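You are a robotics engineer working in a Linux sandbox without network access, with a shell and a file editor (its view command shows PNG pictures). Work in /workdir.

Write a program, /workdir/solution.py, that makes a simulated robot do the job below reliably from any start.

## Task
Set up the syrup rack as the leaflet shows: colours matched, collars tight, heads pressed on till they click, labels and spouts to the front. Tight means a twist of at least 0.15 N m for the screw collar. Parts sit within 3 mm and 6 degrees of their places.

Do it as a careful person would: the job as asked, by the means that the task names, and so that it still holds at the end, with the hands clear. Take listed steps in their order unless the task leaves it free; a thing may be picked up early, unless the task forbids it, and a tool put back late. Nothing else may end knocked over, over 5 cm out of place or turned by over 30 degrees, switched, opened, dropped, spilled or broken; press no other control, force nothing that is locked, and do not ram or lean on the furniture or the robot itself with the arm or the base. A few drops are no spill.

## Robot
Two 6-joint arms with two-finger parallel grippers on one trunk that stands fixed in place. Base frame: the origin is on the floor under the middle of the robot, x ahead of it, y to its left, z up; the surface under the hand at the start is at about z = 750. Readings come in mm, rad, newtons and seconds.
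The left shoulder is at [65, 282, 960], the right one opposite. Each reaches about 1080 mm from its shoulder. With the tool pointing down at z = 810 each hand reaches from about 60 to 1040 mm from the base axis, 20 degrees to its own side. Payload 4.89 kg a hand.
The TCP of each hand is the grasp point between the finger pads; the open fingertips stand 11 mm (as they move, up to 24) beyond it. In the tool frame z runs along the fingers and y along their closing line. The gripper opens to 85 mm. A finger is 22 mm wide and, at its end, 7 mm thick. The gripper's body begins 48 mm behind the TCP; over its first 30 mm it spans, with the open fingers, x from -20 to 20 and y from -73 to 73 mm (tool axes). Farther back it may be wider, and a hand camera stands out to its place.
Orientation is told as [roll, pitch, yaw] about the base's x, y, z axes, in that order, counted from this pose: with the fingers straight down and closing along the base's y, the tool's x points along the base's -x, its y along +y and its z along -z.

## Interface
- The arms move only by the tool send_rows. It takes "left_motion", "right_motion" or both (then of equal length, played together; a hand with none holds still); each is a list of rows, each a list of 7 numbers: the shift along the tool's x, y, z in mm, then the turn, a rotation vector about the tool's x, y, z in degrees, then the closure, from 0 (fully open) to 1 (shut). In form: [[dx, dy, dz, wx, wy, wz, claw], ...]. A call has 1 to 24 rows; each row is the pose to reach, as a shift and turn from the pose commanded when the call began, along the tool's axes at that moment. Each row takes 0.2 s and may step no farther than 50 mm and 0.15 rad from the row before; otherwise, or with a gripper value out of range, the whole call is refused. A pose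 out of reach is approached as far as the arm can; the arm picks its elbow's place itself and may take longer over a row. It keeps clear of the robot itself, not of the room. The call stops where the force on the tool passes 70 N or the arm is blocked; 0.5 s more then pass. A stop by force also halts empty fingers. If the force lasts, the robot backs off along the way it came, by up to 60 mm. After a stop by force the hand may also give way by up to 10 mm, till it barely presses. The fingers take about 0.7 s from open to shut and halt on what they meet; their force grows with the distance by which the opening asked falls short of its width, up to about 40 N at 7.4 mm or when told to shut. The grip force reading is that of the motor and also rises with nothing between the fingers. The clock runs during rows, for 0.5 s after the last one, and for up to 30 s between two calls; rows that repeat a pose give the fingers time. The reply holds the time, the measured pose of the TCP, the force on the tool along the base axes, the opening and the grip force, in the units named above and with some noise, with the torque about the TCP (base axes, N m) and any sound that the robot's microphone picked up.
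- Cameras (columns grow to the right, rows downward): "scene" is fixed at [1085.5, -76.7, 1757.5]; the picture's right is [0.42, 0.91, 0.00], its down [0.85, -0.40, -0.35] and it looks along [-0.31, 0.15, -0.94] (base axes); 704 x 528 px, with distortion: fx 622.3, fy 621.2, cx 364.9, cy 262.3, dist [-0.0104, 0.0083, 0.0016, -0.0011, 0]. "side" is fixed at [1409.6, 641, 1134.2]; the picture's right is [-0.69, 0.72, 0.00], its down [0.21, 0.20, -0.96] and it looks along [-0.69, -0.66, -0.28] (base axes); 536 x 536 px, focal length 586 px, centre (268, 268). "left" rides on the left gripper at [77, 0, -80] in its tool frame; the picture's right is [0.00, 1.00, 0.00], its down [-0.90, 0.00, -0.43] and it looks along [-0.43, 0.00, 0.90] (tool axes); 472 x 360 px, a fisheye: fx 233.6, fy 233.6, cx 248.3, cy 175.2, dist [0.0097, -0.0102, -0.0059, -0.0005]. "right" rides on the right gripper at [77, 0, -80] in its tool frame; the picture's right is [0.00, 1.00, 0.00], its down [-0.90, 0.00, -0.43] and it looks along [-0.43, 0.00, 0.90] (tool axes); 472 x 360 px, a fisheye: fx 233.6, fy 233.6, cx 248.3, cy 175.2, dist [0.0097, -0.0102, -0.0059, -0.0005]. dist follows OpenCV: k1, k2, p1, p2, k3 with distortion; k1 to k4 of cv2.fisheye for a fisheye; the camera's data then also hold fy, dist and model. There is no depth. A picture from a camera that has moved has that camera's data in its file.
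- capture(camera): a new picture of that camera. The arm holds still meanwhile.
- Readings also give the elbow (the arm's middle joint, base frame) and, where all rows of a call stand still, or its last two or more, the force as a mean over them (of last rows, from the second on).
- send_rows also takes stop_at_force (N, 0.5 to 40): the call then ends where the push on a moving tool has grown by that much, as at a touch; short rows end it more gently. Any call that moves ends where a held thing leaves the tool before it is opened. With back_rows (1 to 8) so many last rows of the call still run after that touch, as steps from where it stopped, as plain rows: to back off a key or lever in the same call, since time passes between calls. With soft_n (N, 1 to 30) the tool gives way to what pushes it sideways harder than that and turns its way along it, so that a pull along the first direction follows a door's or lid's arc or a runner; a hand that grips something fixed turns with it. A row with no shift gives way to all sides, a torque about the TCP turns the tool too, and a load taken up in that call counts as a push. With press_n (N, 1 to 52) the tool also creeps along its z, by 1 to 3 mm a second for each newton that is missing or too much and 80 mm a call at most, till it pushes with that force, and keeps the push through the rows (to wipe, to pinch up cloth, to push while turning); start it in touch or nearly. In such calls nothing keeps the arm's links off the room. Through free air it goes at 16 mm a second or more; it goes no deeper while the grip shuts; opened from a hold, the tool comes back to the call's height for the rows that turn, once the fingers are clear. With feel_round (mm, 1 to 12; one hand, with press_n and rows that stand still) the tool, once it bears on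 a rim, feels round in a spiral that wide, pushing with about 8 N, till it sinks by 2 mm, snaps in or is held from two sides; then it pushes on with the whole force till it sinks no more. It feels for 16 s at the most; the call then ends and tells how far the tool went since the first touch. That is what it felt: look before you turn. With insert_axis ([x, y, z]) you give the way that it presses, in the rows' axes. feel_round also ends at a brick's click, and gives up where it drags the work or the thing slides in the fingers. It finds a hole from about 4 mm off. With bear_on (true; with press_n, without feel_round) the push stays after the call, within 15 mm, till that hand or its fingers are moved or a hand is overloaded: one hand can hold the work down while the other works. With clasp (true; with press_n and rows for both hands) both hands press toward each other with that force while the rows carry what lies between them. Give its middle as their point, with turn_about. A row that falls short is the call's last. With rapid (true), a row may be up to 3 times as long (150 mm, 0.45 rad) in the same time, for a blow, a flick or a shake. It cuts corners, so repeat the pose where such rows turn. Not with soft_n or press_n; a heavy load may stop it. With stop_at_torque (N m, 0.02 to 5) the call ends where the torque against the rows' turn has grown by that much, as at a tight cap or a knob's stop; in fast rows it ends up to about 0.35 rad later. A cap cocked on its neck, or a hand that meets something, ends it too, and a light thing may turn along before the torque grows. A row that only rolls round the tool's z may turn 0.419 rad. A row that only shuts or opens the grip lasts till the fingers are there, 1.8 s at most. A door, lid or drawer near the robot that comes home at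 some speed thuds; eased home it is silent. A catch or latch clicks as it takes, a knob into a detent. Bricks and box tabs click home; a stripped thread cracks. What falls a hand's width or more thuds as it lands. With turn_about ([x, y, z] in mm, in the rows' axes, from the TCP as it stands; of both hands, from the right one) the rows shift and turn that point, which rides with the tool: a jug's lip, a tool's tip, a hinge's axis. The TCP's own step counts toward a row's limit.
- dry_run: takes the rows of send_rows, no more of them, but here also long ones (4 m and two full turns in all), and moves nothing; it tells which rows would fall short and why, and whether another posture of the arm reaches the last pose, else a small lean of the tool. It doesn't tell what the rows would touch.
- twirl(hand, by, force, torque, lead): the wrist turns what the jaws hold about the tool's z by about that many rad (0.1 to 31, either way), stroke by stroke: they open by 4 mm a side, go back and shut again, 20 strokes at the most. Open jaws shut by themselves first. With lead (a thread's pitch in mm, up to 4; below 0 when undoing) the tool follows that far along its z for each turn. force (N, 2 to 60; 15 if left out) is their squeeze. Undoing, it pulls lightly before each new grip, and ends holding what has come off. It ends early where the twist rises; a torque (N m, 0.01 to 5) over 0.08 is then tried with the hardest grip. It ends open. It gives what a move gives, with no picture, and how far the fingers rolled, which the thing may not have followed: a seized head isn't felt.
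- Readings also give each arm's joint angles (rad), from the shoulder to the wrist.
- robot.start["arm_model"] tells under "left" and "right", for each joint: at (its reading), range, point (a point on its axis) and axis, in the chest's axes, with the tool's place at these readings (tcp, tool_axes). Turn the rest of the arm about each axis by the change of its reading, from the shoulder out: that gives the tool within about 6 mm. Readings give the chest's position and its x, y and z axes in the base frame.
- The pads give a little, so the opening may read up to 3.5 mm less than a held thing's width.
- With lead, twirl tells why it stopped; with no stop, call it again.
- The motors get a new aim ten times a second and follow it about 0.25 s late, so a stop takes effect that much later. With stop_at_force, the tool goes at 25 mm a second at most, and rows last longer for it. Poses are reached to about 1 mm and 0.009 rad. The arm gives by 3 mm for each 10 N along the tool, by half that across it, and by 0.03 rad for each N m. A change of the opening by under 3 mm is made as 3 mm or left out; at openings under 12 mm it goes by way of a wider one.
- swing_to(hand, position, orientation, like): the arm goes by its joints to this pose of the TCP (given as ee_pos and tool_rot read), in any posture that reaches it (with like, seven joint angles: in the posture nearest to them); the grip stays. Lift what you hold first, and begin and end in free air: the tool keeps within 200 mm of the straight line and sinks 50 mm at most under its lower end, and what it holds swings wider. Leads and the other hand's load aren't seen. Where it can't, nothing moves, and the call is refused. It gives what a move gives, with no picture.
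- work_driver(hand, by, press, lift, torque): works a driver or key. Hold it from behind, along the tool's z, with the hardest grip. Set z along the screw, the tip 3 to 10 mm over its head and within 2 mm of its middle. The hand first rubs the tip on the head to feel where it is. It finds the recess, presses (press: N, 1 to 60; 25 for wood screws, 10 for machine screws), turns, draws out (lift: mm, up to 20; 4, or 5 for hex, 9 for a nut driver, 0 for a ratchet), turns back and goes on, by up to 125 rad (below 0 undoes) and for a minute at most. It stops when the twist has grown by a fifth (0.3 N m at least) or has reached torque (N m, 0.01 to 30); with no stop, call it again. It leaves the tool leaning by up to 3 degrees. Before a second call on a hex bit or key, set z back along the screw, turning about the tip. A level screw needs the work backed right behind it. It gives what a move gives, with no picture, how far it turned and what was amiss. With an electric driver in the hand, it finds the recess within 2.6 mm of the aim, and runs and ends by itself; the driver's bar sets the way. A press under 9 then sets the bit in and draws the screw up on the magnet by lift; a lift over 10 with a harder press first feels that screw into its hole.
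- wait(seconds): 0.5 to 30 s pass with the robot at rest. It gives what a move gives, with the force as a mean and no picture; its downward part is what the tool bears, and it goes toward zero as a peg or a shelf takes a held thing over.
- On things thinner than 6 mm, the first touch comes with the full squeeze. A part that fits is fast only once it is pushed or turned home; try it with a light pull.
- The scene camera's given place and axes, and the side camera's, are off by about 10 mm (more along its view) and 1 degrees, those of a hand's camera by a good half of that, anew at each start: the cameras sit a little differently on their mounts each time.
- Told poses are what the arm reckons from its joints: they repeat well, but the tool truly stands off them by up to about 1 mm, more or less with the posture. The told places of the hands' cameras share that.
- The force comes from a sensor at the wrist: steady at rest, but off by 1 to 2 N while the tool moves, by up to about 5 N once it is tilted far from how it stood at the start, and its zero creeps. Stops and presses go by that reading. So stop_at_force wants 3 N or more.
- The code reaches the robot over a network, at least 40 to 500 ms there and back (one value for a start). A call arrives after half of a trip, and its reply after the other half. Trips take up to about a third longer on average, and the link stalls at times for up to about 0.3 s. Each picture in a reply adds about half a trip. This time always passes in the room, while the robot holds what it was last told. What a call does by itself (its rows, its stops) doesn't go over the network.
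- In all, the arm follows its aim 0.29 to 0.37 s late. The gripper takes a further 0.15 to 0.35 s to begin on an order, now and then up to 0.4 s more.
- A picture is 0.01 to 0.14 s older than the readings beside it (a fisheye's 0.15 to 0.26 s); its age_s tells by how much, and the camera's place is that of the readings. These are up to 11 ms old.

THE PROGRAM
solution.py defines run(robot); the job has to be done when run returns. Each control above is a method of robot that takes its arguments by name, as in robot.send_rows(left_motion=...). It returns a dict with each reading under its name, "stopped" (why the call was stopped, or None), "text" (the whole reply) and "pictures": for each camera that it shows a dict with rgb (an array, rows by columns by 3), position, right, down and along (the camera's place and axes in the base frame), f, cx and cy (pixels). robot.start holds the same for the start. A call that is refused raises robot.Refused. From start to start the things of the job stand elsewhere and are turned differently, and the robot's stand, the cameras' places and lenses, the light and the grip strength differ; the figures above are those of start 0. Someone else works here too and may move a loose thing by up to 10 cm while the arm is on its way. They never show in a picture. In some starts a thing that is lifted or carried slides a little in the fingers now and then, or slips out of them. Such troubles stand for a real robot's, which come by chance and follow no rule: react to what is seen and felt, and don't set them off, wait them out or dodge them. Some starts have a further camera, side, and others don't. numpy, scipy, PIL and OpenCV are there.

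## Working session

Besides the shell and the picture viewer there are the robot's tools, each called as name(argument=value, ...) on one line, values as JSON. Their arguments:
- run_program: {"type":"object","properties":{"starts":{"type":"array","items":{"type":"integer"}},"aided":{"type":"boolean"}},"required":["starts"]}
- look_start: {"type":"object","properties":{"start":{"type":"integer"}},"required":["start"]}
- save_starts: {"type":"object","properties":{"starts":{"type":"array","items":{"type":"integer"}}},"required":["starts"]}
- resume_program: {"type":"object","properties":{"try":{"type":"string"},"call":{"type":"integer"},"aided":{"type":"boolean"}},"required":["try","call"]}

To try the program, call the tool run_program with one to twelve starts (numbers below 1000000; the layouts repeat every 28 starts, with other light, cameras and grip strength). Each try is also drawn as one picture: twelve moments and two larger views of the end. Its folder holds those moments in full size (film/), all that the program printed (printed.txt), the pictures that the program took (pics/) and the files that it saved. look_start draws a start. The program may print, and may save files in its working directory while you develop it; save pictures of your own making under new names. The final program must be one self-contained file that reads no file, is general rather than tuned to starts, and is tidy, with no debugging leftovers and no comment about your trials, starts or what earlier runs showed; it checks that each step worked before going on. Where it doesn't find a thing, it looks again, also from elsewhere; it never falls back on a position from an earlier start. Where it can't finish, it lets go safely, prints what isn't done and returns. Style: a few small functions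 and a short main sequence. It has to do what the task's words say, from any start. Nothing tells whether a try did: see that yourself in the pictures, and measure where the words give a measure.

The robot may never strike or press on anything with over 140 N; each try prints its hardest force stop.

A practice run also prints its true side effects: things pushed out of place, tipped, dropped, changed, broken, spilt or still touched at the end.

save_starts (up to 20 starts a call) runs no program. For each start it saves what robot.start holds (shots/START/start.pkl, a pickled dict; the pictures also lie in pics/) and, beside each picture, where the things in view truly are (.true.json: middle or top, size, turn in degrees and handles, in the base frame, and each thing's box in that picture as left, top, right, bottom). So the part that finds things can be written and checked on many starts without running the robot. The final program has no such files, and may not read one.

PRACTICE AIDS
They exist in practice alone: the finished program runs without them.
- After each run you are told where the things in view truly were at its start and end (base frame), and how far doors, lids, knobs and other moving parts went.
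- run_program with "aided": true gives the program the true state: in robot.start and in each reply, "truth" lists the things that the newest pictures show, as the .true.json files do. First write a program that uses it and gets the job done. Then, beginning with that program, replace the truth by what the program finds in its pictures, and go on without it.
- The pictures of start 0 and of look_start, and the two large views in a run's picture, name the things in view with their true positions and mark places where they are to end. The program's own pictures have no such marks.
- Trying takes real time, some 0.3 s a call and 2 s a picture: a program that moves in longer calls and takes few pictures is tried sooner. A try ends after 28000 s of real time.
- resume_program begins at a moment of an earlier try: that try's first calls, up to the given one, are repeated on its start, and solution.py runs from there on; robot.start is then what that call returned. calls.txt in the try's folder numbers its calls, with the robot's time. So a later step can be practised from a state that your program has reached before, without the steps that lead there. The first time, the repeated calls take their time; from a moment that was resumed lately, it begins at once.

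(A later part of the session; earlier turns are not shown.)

```bash
cd /workdir && cat src/60_hand.py src/70_looking.py
```

```text
# ---------------------------------------------------------------- moving a hand

OPEN = 85.0
OVERHEAD = TABLE + 185  # a hand and its load stay above this while they travel
SLOPES = np.array([Z] + [Z + slope * turn(Z, angle)[:3, 0] for slope in (0.3, 0.7) for angle in circle(45)])


class Trouble(Exception):
    """A step did not go as planned; it may go better after another look."""


def between(start, end, step):
    """Poses along the straight way, no more than step mm and a small turn apart."""
    way = np.r_[end[:3, 3] - start[:3, 3], six_of(end @ inv(start))[3:]]
    count = int(max(length(way[:3]) / step, length(way[3:]) / (0.003 * step))) + 1
    poses = [nudge(way * k / count) @ shift(*-start[:3, 3]) @ start for k in range(1, count + 1)]
    return [shift(*start[:3, 3]) @ pose for pose in poses]


class Hand:
    def __init__(self, robot, side, scene):
        self.robot, self.side, self.scene, self.reply = robot, side, scene, robot.start
        self.opening = self.parting = OPEN  # the opening asked for now, and the one that frees the load
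        self.camera_error = np.zeros(6)
        self.load = self.hold = None  # the thing in the fingers, and its pose in the tool's frame
        self.origin = self.goal = None  # where that was taken from, and where it is to go
        self.other = None

    @property
    def pose(self):
        return tool_pose(self.side, self.reply)

    @property
    def width(self):
        return self.reply[self.side + "_gripper_width"]

    @property
    def push(self):
        return self.reply[self.side + "_wrist_force"][2]

    def send(self, poses, **options):
        """Goes through these poses and comes to rest; tells whether something stopped it."""
        poses, start = [*poses, *[poses[-1]] * 3], self.pose
        for first in range(0, len(poses), 20):
            rows = [[*six_of(inv(start) @ pose) * np.repeat([1, 180 / np.pi], 3), 1 - self.opening / OPEN]
                    for pose in poses[first:first + 20]]
            self.reply = self.robot.send_rows(**{self.side + "_motion": np.array(rows).tolist()}, **options)
            start = poses[min(first + 20, len(poses)) - 1]
            self.mind_load()
            if self.reply["stopped"]:
                return True
            if "out of reach" in self.reply["text"]:
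                raise Trouble(f"the {self.side} hand fell short of its aim")
        return False

    def mind_load(self):
        if self.load:
            self.load.pose = self.pose @ self.hold
            self.load.fast |= self.load.kind == "head" and "snap" in (self.reply.get("heard") or "")
            if self.width < 3 or "left the tool" in (self.reply["stopped"] or ""):
                lost, self.load, self.opening = self.load, None, self.parting
                over_goal = length((lost.place - self.goal[:3, 3])[:2]) < 15
                lost.pose = self.goal if over_goal else shift(z=TABLE) @ resting(lost.shape, [lost.pose])[0]
                lost.sure, lost.fell = lost.fast, not lost.fast
                raise Trouble(f"the {lost} slipped out of the fingers")

    def glide(self, pose, step=25):
        if self.send(between(self.pose, pose, step)):
            raise Trouble(f"the {self.side} hand was stopped on its way")

    def settle_at(self, pose):
        self.glide(pose, 15)
        if length(self.pose[:3, 3] - pose[:3, 3]) > 0.3:
            self.glide(pose)

    def feel(self, pose, force, step=1.5):
        """Goes there slowly, unless it touches something; tells whether it did."""
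        return self.send(between(self.pose, pose, max(step, length(pose[:3, 3] - self.pose[:3, 3]) / 16)), stop_at_force=force)

    def spread(self, opening):
        self.opening = opening
        self.send([self.pose])

    def let_go(self):
        self.load = None
        self.spread(self.parting)

    def look(self):
        picture = self.robot.capture(camera=self.side)["pictures"][self.side]
        return View(picture, robot_balls(self.reply), self.camera_error)

    def gap(self, points):
        """The distance from each point to this arm."""
        middles, radii = body_balls(self.side, backward(self.side, self.pose), self.width)
        return (cdist(points.reshape(-1, 3), middles) - radii).min(1).reshape(points.shape[:-1])

    def clearance(self, joints, opening, things, floor=TABLE, empty=False):
        """For each posture, the least gap between the arm with its load and these things or the floor."""
        extra = CAMERA_BALLS
        if self.load and not empty:
            extra = np.r_[extra, np.c_[apply(self.hold, self.load.shape.balls[:, :3]), self.load.shape.balls[:, 3]]]
        middles, radii = body_balls(self.side, joints, opening, extra)
        return (np.min([middles[..., 2] - floor] + [thing.gap(middles) for thing in things], 0) - radii).min(-1)

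    def ascent(self, pose, opening, things):
        """Postures that lead up from there on the clearest slope, and the index from which they are overhead."""
        ways = np.tile(pose, (len(SLOPES), 32, 1, 1))
        ways[..., :3, 3] += SLOPES[:, None] * np.arange(0, 480, 15)[:, None]
        best, least = None, np.inf
        for slope, joints in zip(SLOPES, backward(self.side, ways)):
            sound = np.r_[True, (joint_room(joints[1:]) > -0.05) & (np.abs(np.diff(joints, axis=0)).max(1) < 0.5), False]
            joints = joints[:sound.argmin()]
            overhead = self.clearance(joints, opening, [], OVERHEAD) > 0
            if overhead.any():
                first = overhead.argmax()
                gaps = self.clearance(joints[:first + 1], opening, things)
                cost = np.mean(np.maximum(15 - gaps, 0) ** 2) + 4 * length(slope) + max(first + 8 - len(joints), 0)
                if cost < least:
                    best, least = (joints, first), cost
        if best is None:
            raise Trouble(f"the {self.side} hand has no way up")
        return best

    def route(self, pose):
        """Postures that lead there over the things on the table."""
        if joint_room(backward(self.side, pose)) < -0.05:
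            raise Trouble(f"the {self.side} hand can't reach where it has to go")
        things, opening = [self.other, *self.scene.besides(self.load)], self.width if self.load else self.opening
        (up, first), (down, last) = (self.ascent(end, opening, things) for end in (self.pose, pose))
        for more in range(0, 16, 3):
            up_part, down_part = up[:first + more + 1], down[:last + more + 1]
            across = np.linspace(up_part[-1], down_part[-1], 2 + int(np.abs(up_part[-1] - down_part[-1]).max() / 0.02))
            gaps = self.clearance(across, opening, things, OVERHEAD - 50)
            if gaps.min() > min(25, gaps[0] - 2, gaps[-1] - 2):
                return np.concatenate([up_part, across, down_part[::-1]])
        raise Trouble(f"the {self.side} hand has no clear way")

    def travel(self, pose):
        way = self.route(pose)
        poses = forward(self.side, way)[0]
        turned = Rotation.from_matrix(np.swapaxes(poses[:-1, :3, :3], 1, 2) @ poses[1:, :3, :3]).magnitude()
        rows = np.r_[0, np.cumsum(np.maximum(length(np.diff(poses[:, :3, 3], axis=0)) / 38, turned / 0.12) + 1e-9)]
        paces = np.minimum(1, 0.35 * np.arange(1, int(rows[-1]) + 5))
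        paces = np.cumsum(np.minimum(paces, paces[::-1]))
        postures = np.array([np.interp(paces * rows[-1] / paces[-1], rows, joint) for joint in way.T]).T
        if self.send(list(forward(self.side, postures)[0])):
            raise Trouble(f"the {self.side} hand was stopped on its way")

# ---------------------------------------------------------------- looking

# For the right hand, mirrored for the left: the spot in view, and the heading, lean and length of the line of sight.
SURVEY = [((700, -300), 0, 25, 440), ((740, -280), 80, 30, 470), ((720, -260), 150, 10, 430),
          ((660, -260), 0, 0, 430), ((720, -300), -80, 30, 470), ((760, -20), 20, 18, 425)]
PARKED = np.array([420, -520, 1130])


def viewpoint(target, heading, lean, distance):
    """The pose of the tool whose camera has the target a little above the middle of its picture."""
    return shift(*target) @ turn(Z, heading) @ turn(Y, -lean) @ shift(z=distance) @ turn(Y, 15) @ DOWN @ shift(-77, 0, 80)


def survey(hand):
    views, mirror = [], SIDES[hand.side]
    for spot, heading, lean, distance in SURVEY:
        hand.travel(viewpoint(np.r_[spot, TABLE] * mirror, heading * mirror[1], lean, distance))
        views.append(hand.look())
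    return views


def look_around(hand, target, count, distance):
    """Pictures of the target from sides as different as the arm can reach."""
    poses = np.array([viewpoint(target, *way, distance) for way in grid(circle(20), (15, 25, 38))])
    joints, things = backward(hand.side, poses), hand.scene.besides(hand.load)
    usable = joint_room(joints) > 0.05
    usable[usable] = hand.clearance(joints[usable], OPEN, things, TABLE + 110) > 25
    poses = poses[usable]
    eyes = apply(poses, np.array([[77, 0, -80]]))[:, 0]
    chosen, views = [int(length(eyes - hand.pose[:3, 3]).argmin())] if len(poses) else [], []
    while 0 < len(chosen) < count:
        chosen.append(int(length(eyes[:, None] - eyes[chosen]).min(1).argmax()))
    for k in sorted(set(chosen), key=lambda k: joints[usable][k, 5]):
        hand.travel(poses[k])
        views.append(hand.look())
    return views


def park(hand):
    pose = shift(*PARKED * SIDES[hand.side]) @ DOWN
    if length(hand.pose[:3, 3] - pose[:3, 3]) > 20:
        hand.travel(pose)


class Cell:
    """The robot's two hands and what they know of the table."""

    def __init__(self, robot):
        self.scene = Scene()
        self.hands = right, left = [Hand(robot, side, self.scene) for side in SIDES]
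        right.other, left.other = left, right

    def holds(self, thing):
        return any(hand.load is thing for hand in self.hands)

    def use(self, hand):
        """Gets the other hand out of the way."""
        park(hand.other)
        return hand

    def free_hands(self, place):
        return sorted((hand for hand in self.hands if not hand.load),
                      key=lambda hand: length(ARM_BASE * SIDES[hand.side] - place))

    def look_at(self, place, count, distance):
        return look_around(self.use(self.free_hands(place)[0]), place, count, distance)

    def get_to_know(self):
        scene, views = self.scene, []
        for hand in self.hands:
            hand.glide(shift(z=60) @ hand.pose)
        for hand in self.hands:
            own = survey(self.use(hand))
            hand.camera_error = calibrate(own)
            views += own
        for thing in (scene.leaflet, scene.board, scene.rack, *scene.flasks.values()):
            scene.find(thing, views)
        if scene.board.sure:
            views += self.look_at(scene.board.place + 45 * scene.board.pose[:3, 0], 3, 290)
        for thing in scene.things:
            if thing.kind in SMALL:
                scene.find(thing, views)
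        for thing in scene.things:
            if thing.sure and not thing.faces_known:
                scene.find_front(thing, views)
        scene.map_room(views)

    def hints(self, thing, views, tried):
        """Places worth a close look: where the thing was last, then what resembles it in ever more pictures."""
        if thing.pose is not None:
            yield thing.place
        hands = self.free_hands(Z if thing.pose is None else thing.place)
        for hand in [None] * bool(views) + hands:
            views += survey(self.use(hand)) if hand else []
            for _ in range(3 if hand is hands[-1] else 1):
                pose, rating = self.scene.locate(thing, views, True, avoid=tried)
                if rating < (HINT if hand is hands[-1] else SEEN):
                    break
                yield pose[:3, 3]

    def look_for(self, thing):
        scene, views, tried, finds = self.scene, [], [], []
        for place in self.hints(thing, views, tried):
            close = self.look_at(place, 4, 240 + 1.4 * thing.shape.girth)
            views += close
            if thing.kind in SMALL:
                scene.find(scene.board, views)
            finds.append((*scene.locate(thing, close, True, place, tried), close))
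            tried.append(place)
            if finds[-1][1] > CLEAR:
                break
        pose, rating, close = max(finds, key=lambda find: find[1], default=(None, 0, None))
        if rating < SEEN:
            raise Trouble(f"the {thing} is nowhere to be seen")
        scene.adopt(thing, pose, close)
        if not thing.faces_known:
            scene.find_front(thing, views)

    def know(self, thing):
        """Makes sure that the thing's pose is known, and which side is its front."""
        if self.holds(thing):
            return
        if not thing.sure:
            self.look_for(thing)
        if not thing.faces_known and upright(thing):
            self.scene.find_front(thing, self.look_at(thing.place, 4, 260))


def refit(view, things, others, reach):
    """The motion that lays these things, as one, on the picture's edges, and how well it shows them then."""
    first, *riders = things
    freedom = STANDING.copy() if upright(first) else FREE / 10
    freedom[5] *= 1e-3 if first.kind in ("pump", "collar") else 1
    motion = fit(first, first.pose, [view], others, freedom, reach, riders=riders) @ inv(first.pose)
    return motion, rate([thing.at(motion @ thing.pose) for thing in things], [view], others)


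def confirm(scene, view, things):
    """Refits things that sit together to a new picture; it is trouble if that doesn't show them there."""
    tight, loose = (refit(view, things, scene.besides(*things), reach) for reach in (1.5, 5))
    motion, rating = loose if loose[1] > tight[1] + 0.06 else tight
    doubted = scene.rack if things[0].home else things[0]
    if rating < (0.42 if things[0] is scene.rack else 0.27) * (0.5 if doubted.vouched else 1):
        doubted.sure = False
        raise Trouble(f"the {things[0]} is not where it was")
    for thing in things if upright(things[0]) else ():
        thing.pose = motion @ thing.pose
    return rating


def sight_head(view, head, others=()):
    """Measures where a head is and how it is turned, at the height that it is taken to have; gives its rating."""
    poses = head.pose @ np.array(turns(range(-24, 25, 4)))
    poses = poses[np.argmax(np.divide(*evidence(head, poses, [view], list(others), 1.2)))], head.pose
    fits = [head.at(fit(head, pose, [view], list(others), STANDING / 4, 3)) for pose in poses]
    ratings = [rate([each], [view], others) for each in fits]
    head.pose = fits[int(ratings[0] < ratings[1] + 0.04)].pose
    return max(ratings)
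```

```bash
cd /workdir && cat src/80_handling.py src/85_moves.py
```

```text
# ---------------------------------------------------------------- choosing grips and places

STANDOFF = 75
MEETING = np.array([570, 0, 1090])  # where one hand passes a thing to the other
APART = 130  # how far off the hands keep before and after that


def grips(rolls, leans, points, backs, cost=0):
    """Poses of the tool in a thing's frame that come at a point of it, each with a cost for hanging back."""
    return [(shift(*point) @ turn(Z, roll) @ turn(Y, lean) @ DOWN @ shift(z=-back), cost + (back - backs[0]) / 8)
            for roll, lean, point, back in itertools.product(rolls, leans, points, backs)]


class Manner:
    """How a thing is taken: the widths between the pads, the opening to come with, the lift that frees it, the grips."""

    def __init__(self, widths, opening, lift, ways):
        self.widths, self.opening, self.lift = widths, opening, lift
        self.grips, self.costs = map(np.array, zip(*ways))


def head_grips(leans, back):
    """The spout must lie between the fingers, and is best turned away from the camera, where it would hide the stem."""
    return [way for rolls, cost in (((242, 255, 270, 285, 298), 0), ((62, 118), 1), ((75, 90, 105), 3))
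            for way in grips(rolls, leans, [3 * Z], [back], cost)]


LEANS = range(-90, 91, 15)
BY_TOP = {
    "flask": Manner((46, 54), 68, 45, grips(circle(90), LEANS, (32 * Z, 8 * Z), (0, 8, 15))),
    "pump": Manner((12, 20), 40, 135, grips(circle(15), range(-30, 31, 10), [-3 * Z], [22])),
    "collar": Manner((31, 39), 54, 35, grips(circle(15), range(-20, 21, 10), [0 * Z], [17])),
    "head": Manner((21, 29), 46, 35, head_grips(range(-30, 31, 10), 19)),
    "rack": Manner((16, 24), 42, 20, grips((90, 270), range(-20, 21, 10), (-35 * X, 35 * X), [20])),
}
BY_EDGES = Manner((46, 68), 78, 45, grips([roll for roll in circle(15) if roll % 90], LEANS, np.outer((32, 8, -20), Z), (0, 8), 12))
BY_FOOT = {  # for what has fallen over: these leave the top free for the other hand
    "pump": Manner((12, 20), 40, 60, grips(circle(10), (-105, -90, -75), [-30 * Z], (17, 20))),
    "collar": Manner((31, 39), 54, 40, grips(circle(10), [-90], [-6 * Z], [15]) + grips(circle(15), (170, 180, 190), [-5 * Z], [17])),
    "head": Manner((14, 22), 38, 40, grips(circle(10), (-105, -90, -75), [-12.5 * Z], (17, 20))
                   + grips(circle(15), (170, 180, 190), [-6 * Z], [24])),
}
FROM_A_HAND = {**BY_TOP, "head": Manner((21, 29), 46, 35, head_grips([0], 23))}


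def awkwardness(hand, poses, manner, things, floor=TABLE):
    """For each pose of the tool, a cost for its tilt and for nearness to things and the arm's limits; inf if too near."""
    stations = np.stack([poses @ shift(z=-back) for back in (0, 18, 42, STANDOFF)]
                        + [shift(z=share * manner.lift) @ poses for share in (0.4, 1)], 1)
    joints = backward(hand.side, stations)
    room, gap = joint_room(joints).min(1), np.full(len(poses), -1.0)
    room[np.abs(joints - joints[:, :1]).max((1, 2)) > 1] = -1
    if (room > 0).any():
        gap[room > 0] = hand.clearance(joints[room > 0], manner.opening, things, floor, empty=True).min(1)
    tilt = np.degrees(np.arccos(np.clip(-poses[:, 2, 2], -1, 1)))
    cost = np.maximum(9 - gap, 0) ** 2 / 6 + np.maximum(0.3 - room, 0) * 15 + tilt / 20 + (tilt / 45) ** 3
    return np.where(gap > 1, cost, np.inf)


def plan(cell, thing, goals, costs):
    """The best hand, manner, grip and goal for bringing the thing to one of the goals; None if there is no way."""
    flask = thing.kind == "flask"
    others, floor, best, least = cell.scene.besides(thing), TABLE + 7 * flask, None, np.inf
    for manner, hand in itertools.product([BY_TOP[thing.kind]] + [BY_EDGES] * (flask and not upright(thing)), cell.hands):
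        at_start = manner.costs + awkwardness(hand, thing.pose @ manner.grips, manner, others + [thing] * flask, floor)
        usable = [k for k in np.argsort(at_start)[:40] if at_start[k] < least]
        for goal, cost in zip(goals, costs):
            if usable and cost + at_start.min() < least:
                total = cost + at_start[usable] + awkwardness(hand, goal @ manner.grips[usable], manner, others, floor)
                if total.min() < least:
                    best, least = (hand, manner, manner.grips[usable[total.argmin()]], goal), total.min()
    return best


def meeting_cost(cell, thing, giver, low, taker, top):
    """The best pose in the air for passing the thing from the grip low to the grip top, and a cost; inf if none will do."""
    poses = np.array([shift(*MEETING) @ turn(X, slant * SIDES[taker.side][1]) @ spin for slant in (0, 30, 50) for spin in turns(circle(20))])
    backs = np.array([shift(z=-back) for back in (0, 12, 30, 70, APART)])
    parties = [(hand, manner, backward(hand.side, (poses @ grip)[:, None] @ backs))
               for hand, manner, grip in ((giver, BY_FOOT[thing.kind], low), (taker, FROM_A_HAND[thing.kind], top))]
    room = np.min([joint_room(joints).min(1) * (np.ptp(joints, axis=1).max(1) < 1) for *_, joints in parties], 0)
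    best, least = None, np.inf
    for k in [k for k in np.argsort(-room)[:4] if room[k] > 0.1]:
        gaps = []
        for (holder, held, still), (hand, manner, moving) in (parties, parties[::-1]):
            these, radii = body_balls(holder.side, still[k, 0], np.mean(held.widths))
            those, also = body_balls(hand.side, moving[k], manner.opening)
            gaps += [(length(those[..., None, :] - these) - radii - also[:, None]).min(),
                     hand.clearance(moving[k], OPEN, cell.scene.besides(thing), OVERHEAD - 30).min()]
        cost = np.maximum(8 - min(gaps), 0) + np.maximum(0.5 - room[k], 0) * 5
        if min(gaps) > 2 and cost < least:
            best, least = poses[k], cost
    return best, least


def plan_passing(cell, thing, goals):
    """For a fallen part: the hand that picks it up and its grip, the meeting, the hand that takes over, its grip and goal."""
    others, low, top, pairs = cell.scene.besides(thing), BY_FOOT[thing.kind], FROM_A_HAND[thing.kind], []
    for giver, taker in (cell.hands, cell.hands[::-1]):
        picks = low.costs + awkwardness(giver, thing.pose @ low.grips, low, others)
        drops = np.array([top.costs + awkwardness(taker, goal @ top.grips, top, others) for goal in goals])
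        for j, k in itertools.product(np.argsort(picks)[:6], np.argsort(drops.min(0))[:24]):
            pairs.append((picks[j] + drops[:, k].min(), giver, low.grips[j], taker, top.grips[k], goals[drops[:, k].argmin()]))
    best, least = None, np.inf
    for cost, giver, low_grip, taker, top_grip, goal in sorted(pairs, key=lambda pair: pair[0]):
        if cost < least:
            meeting, more = meeting_cost(cell, thing, giver, low_grip, taker, top_grip)
            if cost + more < least:
                best, least = (giver, low_grip, meeting, taker, top_grip, goal), cost + more
    return best


def pocket(scene, colour):
    return scene.rack.pose @ shift(POCKETS[colour], 0, IN_POCKET)


def seat(scene, part, colour):
    """The part's pose on what stands in that colour's pocket, turned like the rack."""
    below = [thing for thing in scene.stack(colour) if thing is not part]
    height = pocket(scene, colour)[2, 3] + SEATS[part.kind]
    return shift(*below[-1].place[:2], height) @ turn(Z, heading_of(scene.rack.pose))


def free_spots(scene, thing):
    """Poses in which the thing could wait, with a cost for each: a pump in its stand, all else on bare table."""
    rests = resting(thing.shape, turns(circle(30)))
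    if thing.kind == "pump":
        spots = apply(scene.board.pose, STAND_HOLES)
        costs = np.array([np.inf if any(pump.gap(spot[None] + 60 * Z) < 10 for pump in scene.besides(thing, scene.board))
                          else 0 for spot in spots])
    else:
        spots = GROUND[::5, ::5].reshape(-1, 3)
        gaps = np.min([other.gap(spots + height * Z) for other in scene.besides(thing) for height in (10, 120)], 0)
        costs = (np.maximum(130 - gaps, 0) / 15 + length(spots - scene.rack.place) / 200
                 + np.maximum(length((spots - ARM_BASE)[:, :2]) - 740, 0) / 20)
        costs[(scene.room_at(spots) < 48) | (gaps < 55)] = np.inf
    best = [k for k in np.argsort(costs)[:40:5] if np.isfinite(costs[k])]
    return [shift(*spots[k]) @ rest for k in best for rest in rests], np.repeat(costs[best], len(rests))


def easiest(hand, goals, costs):
    """The goal to which the hand can best bring its load; None if there is none."""
    by_foot = hand.load.kind in SMALL and tilt_of(hand.hold) < 120
    if len(goals) and not by_foot:
        total = costs + awkwardness(hand, np.array(goals) @ inv(hand.hold), BY_TOP[hand.load.kind], hand.scene.besides(hand.load))
        return goals[total.argmin()] if np.isfinite(total.min()) else None


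def from_above(cell, pose, manner, things):
    """The hand that best reaches that place with its fingers straight down, and the tool's pose for it."""
    poses = pose @ np.array(turns(circle(15))) @ DOWN
    costs = np.array([awkwardness(hand, poses, manner, things) + length(hand.pose[:3, 3] - pose[:3, 3]) / 50
                      - poses[:, :3, 0] @ hand.pose[:3, 0] for hand in cell.hands])
    if np.isinf(costs.min()):
        raise Trouble("no hand reaches the flask from above")
    which, k = np.unravel_index(costs.argmin(), costs.shape)
    return cell.use(cell.hands[which]), poses[k]

# ---------------------------------------------------------------- taking and placing

LATTICE = grid(range(-3, 4), range(-3, 4)) @ [[1, 0, 0], [0.5, 0.866, 0]]
SPIRAL = LATTICE[np.argsort(length(LATTICE))[:37]]
POCKET_DEPTH = 28


def stand_by(hand, pose, opening):
    """Goes to where the fingers point at that pose from a little way off."""
    hand.opening = hand.parting = opening
    hand.travel(pose @ shift(z=-STANDOFF))


def leave(hand, distance=STANDOFF):
    hand.let_go()
    hand.glide(hand.pose @ shift(z=-distance), 15)


def close_on(hand, thing, manner, grip, goal):
    """Comes in from the stand-off and shuts the fingers, which have to find the thing's width."""
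    hand.glide(thing.pose @ grip @ shift(z=15 - STANDOFF))
    touched = hand.feel(thing.pose @ grip, 6, 5)
    if not touched:
        hand.settle_at(thing.pose @ grip)
        hand.spread(0)
    if touched or not manner.widths[0] < hand.width < manner.widths[1]:
        thing.sure = False
        thing.missed_at += [thing.place] * (hand.width < 3)
        leave(hand)
        raise Trouble(f"the fingers did not get the {thing}")
    hand.load, hand.hold, hand.origin, hand.goal = thing, inv(grip), thing.pose, goal


def pick_up(hand, thing, manner, grip, goal):
    stand_by(hand, thing.pose @ grip, manner.opening)
    planned = thing.place
    confirm(hand.scene, hand.look(), [thing])
    if length(planned - thing.place) > 6:
        raise Trouble(f"the {thing} has shifted")
    close_on(hand, thing, manner, grip, goal)
    hand.glide(shift(z=manner.lift) @ hand.pose, 15)


def pass_over(cell, thing, giver, low, meeting, taker, top, goal):
    """One hand picks a fallen part up by its foot and holds it out, and the other takes it by its top."""
    pick_up(cell.use(giver), thing, BY_FOOT[thing.kind], low, goal)
    giver.travel(meeting @ low)
    giver.settle_at(meeting @ low)
    taker.opening = taker.parting = FROM_A_HAND[thing.kind].opening
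    taker.travel(meeting @ top @ shift(z=-APART))
    close_on(taker, thing, FROM_A_HAND[thing.kind], top, goal)
    taker.origin = giver.origin
    leave(giver, APART)
    return cell.use(taker), goal


def take(cell, thing, goals, costs):
    """Gets the thing into a hand that can bring it to one of the goals; gives the hand and that goal."""
    for hand in cell.hands:
        if hand.load is thing:
            goal = easiest(hand, goals, costs)
            if goal is None:
                put_away(cell.use(hand))
                raise Trouble(f"the {thing} has to be taken anew")
            hand.goal = goal
            return cell.use(hand), goal
    fallen = thing.kind in SMALL and tilt_of(thing.pose) > 40
    chosen = plan_passing(cell, thing, goals) if fallen else plan(cell, thing, goals, costs)
    if chosen is None:
        raise Trouble(f"no hand has a free grip on the {thing}")
    if fallen:
        return pass_over(cell, thing, *chosen)
    hand, manner, grip, goal = chosen
    pick_up(cell.use(hand), thing, manner, grip, goal)
    return hand, goal


def lower(hand, goal, start, beyond):
    """Brings the load straight down from that height over its goal till it touches; tells how high it is then."""
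    hand.settle_at(shift(z=start) @ goal @ inv(hand.hold))
    if not hand.feel(shift(z=-start - beyond) @ hand.pose, 16 if hand.load.kind == "rack" else 5):
        hand.glide(shift(z=start + beyond) @ hand.pose, 15)
        hand.scene.rack.sure = hand.load is hand.scene.rack
        raise Trouble(f"there is nothing under the {hand.load}")
    return hand.load.place[2] - goal[2, 3]


def gauge(hand, goal, start, aside, rim):
    """Touches the rim beside the load's place, of known height, and so feels how far the load has slid in the fingers."""
    height = lower(hand, shift(*aside * hand.pose[:3, 1]) @ goal, start, 0)
    hand.load.pose = shift(z=rim - height) @ hand.load.pose
    hand.hold = inv(hand.pose) @ hand.load.pose


def feel_in(hand, goal, start, sunk, offsets):
    """Lowers the load at spots round about its goal; tells whether it got below the height sunk at one of them."""
    for offset in offsets:
        height = lower(hand, shift(*offset) @ goal, start, 5.5)
        if height < sunk:
            return True
        start = min(start, height + 3)
    return False


def insert(hand, goal, start, sunk, pitch, under):
    """Lowers the load into its place. If it meets a rim, a look makes sure of what is under it before it feels about."""
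    part, before = hand.load, under[0].place
    if feel_in(hand, goal, start, sunk, pitch * SPIRAL[:7 if part.kind == "head" else 1]):
        return
    hand.glide(shift(z=goal[2, 3] + start - part.place[2]) @ hand.pose, 15)
    confirm(hand.scene, hand.look(), under)
    goal = shift(*under[0].place - before) @ goal
    if part.kind == "flask":
        gauge(hand, goal, start, 9, POCKET_DEPTH)
        start = POCKET_DEPTH + 4
    if not feel_in(hand, goal, start, sunk, pitch * SPIRAL):
        put_away(hand)
        raise Trouble(f"the {part} does not go into its place")


def set_down(hand, goal):
    thing, start = hand.load, {"pump": 145, "flask": 60}.get(hand.load.kind, 30)
    hand.travel(shift(z=start + 5) @ goal @ inv(hand.hold))
    if thing.kind == "pump":
        feel_in(hand, goal, start, 30, 1.5 * SPIRAL)
    lower(hand, goal, min(start, thing.place[2] - goal[2, 3] + 2), 14)
    leave(hand)
    thing.pose, thing.sure = goal, False


def put_away(hand):
    """Sets the load down where it is safe and out of the way, or else where it came from."""
    thing = hand.load
    if thing.fast:
        return leave(hand)
    goal = easiest(hand, *free_spots(hand.scene, thing)) if thing.kind != "rack" else None
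    set_down(hand, hand.origin if goal is None else goal)


def empty_hands(cell, keep=None):
    for hand in cell.hands:
        if hand.load and (hand.load is not keep or keep.fast):
            put_away(cell.use(hand))
```

```bash
cd /workdir && cat src/90_job.py dev/trace_tail.py
```

```text
# ---------------------------------------------------------------- the steps of the leaflet
# Each step does the next thing that is needed, and answers True once it finds its work done.

LOOSE = 5  # how much higher a collar sits before it is screwed on
ON_STEM = 11  # how much higher a head is when the rim of its skirt rests on the stem
TWIST = 0.28


def stand_aside(cell, flask):
    """Stands the flask upright on a free spot; if it is hemmed in, a neighbour goes first."""
    loose = [other for other in cell.scene.flasks.values() if other.sure and not other.home]
    for each in sorted(loose, key=lambda other: length(other.place - flask.place)):
        goals, costs = free_spots(cell.scene, each)
        if plan(cell, each, goals, costs):
            return set_down(*take(cell, each, goals, costs))
    raise Trouble(f"no hand has a free grip on the {flask}")


def right_flask(cell, colour):
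    flask = cell.scene.flasks[colour]
    empty_hands(cell)
    cell.know(flask)
    return upright(flask) or stand_aside(cell, flask)


def reach_shortfall(racks):
    """For each pose of the rack: by how much (mm) its farthest pocket lies beyond the easy reach of a hand."""
    pockets = apply(racks, grid(list(POCKETS.values()), [0], [0]))
    right, left = (length((pockets - ARM_BASE * mirror)[..., :2]).max(-1) for mirror in SIDES.values())
    return np.maximum(np.maximum(right - 875, left - 850), 0)


def rack_places(scene):
    """Poses for the rack, best first: better within reach of both hands, on bare table and near to where it stands."""
    rack = scene.rack
    ways = grid(np.arange(-160, 161, 8), np.arange(-160, 161, 8), np.arange(-90, 91, 6))
    poses = np.array([shift(x, y) @ rack.pose @ turn(Z, angle) for x, y, angle in ways])
    outline = grid(np.linspace(-115, 115, 13), [-43, 0, 43], [0])
    shortfall, room = reach_shortfall(poses), scene.room_at(apply(poses, outline)).min(1)
    costs = shortfall / 4 + length(ways[:, :2]) / 100 + np.abs(ways[:, 2]) / 90 + np.maximum(20 - room, 0) / 10
    usable, found = (room >= 10) & (shortfall < reach_shortfall(rack.pose) - 10), []
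    for k in np.argsort(np.where(usable, costs, np.inf))[:min(600, usable.sum())]:
        way = apply(np.array(between(rack.pose, poses[k], 30)), outline) + 12 * Z
        if len(found) < 20 and min(other.gap(way[len(way) // 3:]).min() for other in scene.besides(rack)) > 8:
            found.append(k)
    return poses[found], costs[found]


def set_up_rack(cell):
    """Brings the rack within reach of both hands, unless it is so already."""
    rack = cell.scene.rack
    empty_hands(cell)
    cell.know(rack)
    poses, costs = rack_places(cell.scene) if reach_shortfall(rack.pose) > 10 else ([], [])
    if not plan(cell, rack, poses, costs):
        return True
    hand, goal = take(cell, rack, poses, costs)
    hand.glide(shift(z=20) @ goal @ inv(hand.hold), 15)
    lower(hand, goal, 16, 8)
    release(hand, goal, [rack])


def sits(part, goal, slack=3):
    """Whether the part is at its goal, or not yet all the way down."""
    off = part.place - goal[:3, 3]
    return length(off[:2]) < 6 and -6 < off[2] < 16 and tilt_of(part.pose) < slack


def release(hand, goal, *groups):
    """Lets the load go at its goal, and looks whether it and the things with it are as they should be."""
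    part = hand.load
    leave(hand)
    part.pose = goal
    view = hand.look()
    try:
        for things in groups:
            confirm(hand.scene, view, things)
    except Trouble:
        part.sure = part.fast
        raise


def seat_flask(cell, colour):
    scene, flask = cell.scene, cell.scene.flasks[colour]
    empty_hands(cell, flask)
    cell.know(scene.rack)
    cell.know(flask)
    goal, held = pocket(scene, colour), cell.holds(flask)
    flask.home = not held and sits(flask, goal) and abs(heading_of(inv(goal) @ flask.pose)) < 12
    if flask.home:
        return True
    if not held and not (upright(flask) and plan(cell, flask, [goal], [0])):
        return stand_aside(cell, flask)
    hand, goal = take(cell, flask, [goal], [0])
    hand.travel(shift(z=110) @ goal @ inv(hand.hold))
    under = [scene.rack, *scene.riders()]
    confirm(scene, hand.look(), under)
    insert(hand, pocket(scene, colour), 80, 12, 1.4, under)
    release(hand, pocket(scene, colour), under, [flask])


def bring(cell, part, colour, rise, spins):
    """Takes the part and holds it over its flask; gives the hand and the part's goal as measured from there."""
    scene = cell.scene
    aim = seat(scene, part, colour)
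    hand, goal = take(cell, part, [aim @ spin for spin in spins], np.zeros(len(spins)))
    hand.travel(shift(z=rise) @ goal @ inv(hand.hold))
    confirm(scene, hand.look(), scene.stack(colour))
    return hand, seat(scene, part, colour) @ inv(aim) @ goal


def is_home(cell, part, colour):
    empty_hands(cell, part)
    cell.know(cell.scene.rack)
    cell.know(part)
    part.home = part.fast or (not cell.holds(part) and sits(part, seat(cell.scene, part, colour), 12))
    return part.home


def insert_pump(cell, colour):
    pump = cell.scene.pumps[colour]
    if is_home(cell, pump, colour):
        return True
    hand, goal = bring(cell, pump, colour, 150, turns(circle(30)))
    under = cell.scene.stack(colour)
    insert(hand, goal, 140, 30, 1.5, under)
    release(hand, goal, under + [pump])


def put_on_collar(cell, collar, colour):
    hand, goal = bring(cell, collar, colour, 80, turns(circle(30)))
    under = cell.scene.stack(colour)
    insert(hand, goal, 66, 30, 1.5, under)
    height = collar.place[2] - goal[2, 3]
    if height > LOOSE + 4:  # it has caught on the pump's shoulder, where it might tip
        feel_in(hand, shift(z=-height) @ collar.pose, height + 3, height - 5, 1.2 * np.roll(SPIRAL[:19], -1, 0))
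    release(hand, shift(z=LOOSE) @ goal, under + [collar])


def tighten_collar(cell, collar, colour):
    scene = cell.scene
    goal = shift(z=LOOSE + 17) @ seat(scene, collar, colour)
    hand, pose = from_above(cell, goal, BY_TOP["collar"], scene.besides(collar))
    stand_by(hand, pose, BY_TOP["collar"].opening)
    confirm(scene, hand.look(), scene.stack(colour))
    pose[:2, 3] = collar.place[:2]
    if hand.feel(pose, 6, 5):
        leave(hand)
        raise Trouble(f"something is in the way over the {scene.flasks[colour]}")
    hand.reply = hand.robot.twirl(hand=hand.side, by=18, force=20, torque=TWIST, lead=3)
    collar.fast = "twist" in (hand.reply["stopped"] or "")
    leave(hand)
    collar.pose = seat(scene, collar, colour) @ shift(z=0 if collar.fast else LOOSE)
    confirm(scene, hand.look(), scene.stack(colour))


def fit_collar(cell, colour):
    collar = cell.scene.collars[colour]
    if not is_home(cell, collar, colour):
        return put_on_collar(cell, collar, colour)
    return collar.fast or tighten_collar(cell, collar, colour)


def press(hand, force):
    """Presses straight down and eases off again."""
    free = hand.push
    hand.feel(shift(z=-30) @ hand.pose, min(force, 40), 2)
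    if force > 40:
        hand.send([hand.pose] * 8, press_n=force)
    for _ in range(4):
        if hand.push > free + 3:
            hand.glide(shift(z=(hand.push - free) / 2.4) @ hand.pose, 8)


def aim_at_stem(hand, goal, colour):
    """Finds the stem's height by touch and then, from just above it, the head's place over it; gives the head's goal."""
    scene, head = hand.scene, hand.load
    gauge(hand, goal, ON_STEM + 15, 5, ON_STEM)
    hand.settle_at(shift(z=ON_STEM + 3) @ goal @ inv(hand.hold))
    view, (_, *under) = hand.look(), scene.stack(colour)
    sight_head(view, head)
    hand.hold = inv(hand.pose) @ head.pose
    motion, _ = refit(view, under, [head], 3)
    for thing in under:
        thing.pose = motion @ thing.pose
    return seat(scene, head, colour)


def face_front(hand, goal):
    """Turns the head in the fingers about its own axis till the spout points to the front."""
    head = hand.load
    hand.glide(head.pose @ turn(Z, heading_of(inv(head.pose) @ goal)) @ inv(hand.hold), 12)


def check_head(hand, head, colour):
    """Lets the head go and looks whether it stays on its stem, and how it is turned."""
    if hand.load:
        leave(hand)
    head.pose = shift(*seat(hand.scene, head, colour)[:3, 3] + 6 * (not head.fast) * Z) @ turn(Z, heading_of(head.pose))
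    if sight_head(hand.look(), head) < HINT and not head.fast:
        head.sure, head.home = False, False
        raise Trouble(f"the {head} did not stay on its stem")


def put_on_head(cell, head, colour):
    hand, goal = bring(cell, head, colour, 60, [np.eye(4)])
    goal = aim_at_stem(hand, goal, colour)
    insert(hand, goal, ON_STEM + 3, ON_STEM - 2.1, 1.0, cell.scene.stack(colour)[1:])
    sight_head(hand.look(), head)
    hand.hold = inv(hand.pose) @ head.pose
    face_front(hand, goal)
    press(hand, 40)
    check_head(hand, head, colour)


def press_head(cell, head, colour):
    """Presses on the head's top with the tips of the shut fingers, and feels whether it is then all the way down."""
    hand, home = from_above(cell, shift(z=12 + 24) @ seat(cell.scene, head, colour), BY_TOP["head"], cell.scene.besides(head))
    stand_by(hand, home, 0)
    for hard in (True, False):
        touched = hand.feel(shift(z=-5) @ home, 5)
        if touched and hard:
            press(hand, 50)
            hand.glide(shift(z=5) @ hand.pose, 8)
    head.fast = touched and hand.pose[2, 3] - home[2, 3] < 2.5
    hand.glide(shift(z=STANDOFF - 15) @ home, 15)
    hand.spread(BY_TOP["head"].opening)
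    check_head(hand, head, colour)


def turn_head(cell, head, colour):
    goal = seat(cell.scene, head, colour)
    hand, manner, grip, _ = plan(cell, head, [goal], [0]) or [None] * 4
    if hand is None:
        raise Trouble(f"no hand has a free grip on the {head}")
    stand_by(cell.use(hand), head.pose @ grip, manner.opening)
    sight_head(hand.look(), head)
    if abs(heading_of(inv(goal) @ head.pose)) > 3:
        close_on(hand, head, manner, grip, goal)
        face_front(hand, goal)
        check_head(hand, head, colour)


def fit_head(cell, colour):
    head = cell.scene.heads[colour]
    if not is_home(cell, head, colour):
        return put_on_head(cell, head, colour)
    if not head.fast:
        return press_head(cell, head, colour)
    return abs(heading_of(inv(cell.scene.rack.pose) @ head.pose)) < 3.5 or turn_head(cell, head, colour)


# ---------------------------------------------------------------- the job

def persist(step, cell, *arguments):
    """Repeats the step till its work is done; if that doesn't come about, the hands are emptied."""
    for _ in range(10):
        try:
            if step(cell, *arguments):
                return True
        except (Trouble, cell.hands[0].robot.Refused) as trouble:
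            print(trouble)
    empty_hands(cell)
    return False


def run(robot):
    cell, colours = Cell(robot), COLOURS
    try:
        cell.get_to_know()
        cell.know(cell.scene.rack)
        for colour in colours:
            persist(right_flask, cell, colour)
        persist(set_up_rack, cell)
        for step, work in ((seat_flask, "flask"), (insert_pump, "pump"), (fit_collar, "collar"), (fit_head, "head")):
            done = [colour for colour in colours if persist(step, cell, colour)]
            for colour in set(colours) - set(done):
                print(f"Not done: the {colour} set, from its {work} on.")
            colours = done
        for hand in cell.hands:
            park(hand)
    except (Trouble, robot.Refused) as trouble:
        print(f"Not done: the rack is unfinished, because {trouble}.")


# ================= development only: record and trace
import pickle as _pk, time as _time, traceback as _tb, functools as _ft, os as _os
_LOG, _TR, _ST = [], [], {'depth': 0, 'truth': []}
np.set_printoptions(precision=2, suppress=True, linewidth=200)
def _say(*a): _TR.append('%3d ' % len(_LOG) + ' ' * _ST['depth'] + ' '.join(str(x) for x in a))
def _p(P): return 'None' if P is None else '(%.1f %.1f %.1f h%.1f t%.1f)' % (*P[:3, 3], heading_of(P), tilt_of(P))
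_NAMES = {'cream': 'vanilla', 'orange': 'caramel', 'green': 'mint'}
def _true(th):
    n = {'flask': _NAMES.get(th.colour, '') + ' flask', 'pump': th.colour + ' pump', 'head': th.colour + ' pump head', 'collar': 'screw collar', 'rack': 'syrup rack'}.get(th.kind)
    c = [t for t in _ST['truth'] if t['name'] == n]
    if not c or th.pose is None: return ''
    mine = apply(th.pose, np.array([{'pump': (0, 0, -48), 'head': (0, -14, 0)}.get(th.kind, (0, 0, 0))], float))[0]
    t = min(c, key=lambda t: length(mine - t['centre']))
    return 'err%s true h%s t%s' % ((mine - t['centre']).round(1), t.get('yaw'), t.get('tilt'))
def _s(x):
    if isinstance(x, Thing): return str(x)
    if isinstance(x, Hand): return x.side
    if isinstance(x, np.ndarray) and x.shape == (4, 4): return _p(x)
    if isinstance(x, (float, np.floating)): return '%.2f' % x
    if isinstance(x, (str, int, bool, np.bool_)): return str(x)
    if isinstance(x, list) and x and isinstance(x[0], Thing): return '[%s+%d]' % (x[0], len(x) - 1)
    if isinstance(x, tuple): return ' '.join(_s(y) for y in x)
    return ''
_SNAPS = []
def _snap():
    c = _ST.get('cell')
    if c: _SNAPS.append((len(_LOG), [{k: v for k, v in vars(t).items() if k != 'shape'} for t in c.scene.things], c.scene.room,
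        [dict(reply={k: v for k, v in h.reply.items() if k != 'pictures'}, opening=h.opening, camera_error=h.camera_error, hold=h.hold, origin=h.origin, goal=h.goal, parting=h.parting, load=c.scene.things.index(h.load) if h.load else None) for h in c.hands]))
_ci = Cell.__init__
def _init(c, r): _ci(c, r); _ST['cell'] = c
Cell.__init__ = _init
def _wrap(f, quiet=False):
    @_ft.wraps(f)
    def g(*a, **k):
        if not quiet: _say(f.__name__, _s(a)); _ST['depth'] += 1; _snap()
        t0 = _time.process_time(); r = None
        try:
            r = f(*a, **k); return r
        finally:
            if not quiet: _ST['depth'] -= 1
            ths = [x for x in a if isinstance(x, Thing)] or [x[-1 if x[0].kind == 'flask' else 0] for x in a if isinstance(x, list) and x and isinstance(x[0], Thing)] or [x.load for x in a if isinstance(x, Hand) and x.load]
            h = [x for x in a if isinstance(x, Hand)]
            if quiet or _s(r): _say(f.__name__, _s(a) if quiet else '', '->', _s(r), *([_p(ths[0].pose), '' if ths[0].sure else 'UNSURE', '' if ths[0].faces_known else 'FACES?', _true(ths[0])] if ths and quiet else []),
                               *(['hold', six_of(h[0].hold @ DOWN) * [1, 1, 1, 57.3, 57.3, 57.3]] if 'hold' in f.__name__ and h and h[0].hold is not None else []))
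    return g
for _n in _LOUD.split():
    if _n in globals(): globals()[_n] = _wrap(globals()[_n])
for _n in _QUIET.split():
    if '.' in _n:
        _c, _m = _n.split('.')
        if hasattr(globals()[_c], _m): setattr(globals()[_c], _m, _wrap(getattr(globals()[_c], _m), True))
    elif _n in globals(): globals()[_n] = _wrap(globals()[_n], True)
_print = print
def print(*a): _say('PRINT', *a); _snap(); _print(len(_LOG), *a)
_WAS = {}
def _watch(r):
    if not r.get('truth') or 'left_ee_pos' not in r: return
    tools = [inv(tool_pose(sd, r)) for sd in SIDES]
    collars = [k for k in _WAS if k.startswith('screw collar')]
    for t in r['truth']:
        c = np.array(t['centre']); rel = [apply(P, c[None])[0] for P in tools]; key = t['name']
        if key == 'screw collar':
            cost = lambda k: min(length(_WAS[k][0] - c), *[length(a - b) + 1 for a, b in zip(_WAS[k][1], rel)])
            if len([k for k in _WAS if k.startswith(key)]) < 3 and (not collars or min(map(cost, collars)) > 10): key += str(len([k for k in _WAS if k.startswith(key)]))
            elif collars: key = min(collars, key=cost); collars.remove(key)
        if key in _WAS:
            c0, rel0, t0 = _WAS[key]
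            if length(c - c0) > 2.5 and min(length(a - b) for a, b in zip(rel, rel0)) > 3.1:
                j = int(np.argmin([length(x) for x in rel0]))
                _say('!! MOVED', key, c0, '->', c, 'yaw', t0.get('yaw'), t.get('yaw'), 'tilt', t0.get('tilt'), t.get('tilt'), *(['in tool', rel0[j].round(1), rel[j].round(1)] if length(rel0[j]) < 110 else []))
        _WAS[key] = c, rel, t
class _Rec:
    def __init__(s, r):
        s._r, s.Refused = r, r.Refused; s.start = {k: v for k, v in r.start.items() if k != 'truth'}
        _ST['start'] = {k: v for k, v in s.start.items() if k != 'pictures'}
    def __getattr__(s, n):
        def f(**k):
            r = getattr(s._r, n)(**k); e = {a: b for a, b in r.items() if a != 'pictures'}
            if r.get('pictures'): e['pictures'] = {c: {**p, 'rgb': cv2.imencode('.png', p['rgb'])[1]} for c, p in r['pictures'].items()}
            _LOG.append((n, k, e))
            _watch(r)
            if n == 'capture': _ST['truth'] = r.get('truth') or []
            extra = {a: b for a, b in r.items() if b is not None and not a.startswith(('left_', 'right_', 'chest', 'truth', 'pictures', 'text', 'time_s', 'left joints', 'right joints'))}
            opt = {a: b for a, b in k.items() if 'motion' not in a and a != 'camera'}
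            if n != 'capture' and (extra or (opt and list(opt) != ['stop_at_force'])) and not (str(r.get('stopped')).count('changed by as much') and 'heard' not in extra):
                sd = k.get('hand') or ('left' if 'left_motion' in k else 'right')
                _say('*', n, opt, r[sd + '_ee_pos'], 'F', r[sd + '_wrist_force'], 'T', r[sd + '_wrist_torque'], 'w', r[sd + '_gripper_width'], str({a: b for a, b in extra.items() if not a.startswith('stopped in')}).replace("the force on the tool changed by as much as was asked; the commanded pose now lies on the row's", 'FORCE')[:260])
            return {a: b for a, b in r.items() if a != 'truth'}
        return f
_run = run
def run(robot):
    t0 = _time.time()
    try: _run(_Rec(robot))
    except Exception: _say(_tb.format_exc()); _print(_tb.format_exc()[-600:])
    finally:
        import resource
        _say('real %.0f s, cpu %.0f s, %d MB' % (_time.time() - t0, _time.process_time(), resource.getrusage(0).ru_maxrss / 1000))
        open('trace.txt', 'w').write('\n'.join(_TR) + '\n')
        if type(robot).__name__ != 'Replay': _pk.dump((_ST['start'], _LOG), open('rec.pkl', 'wb')); _pk.dump(_SNAPS, open('snaps.pkl', 'wb'))
```

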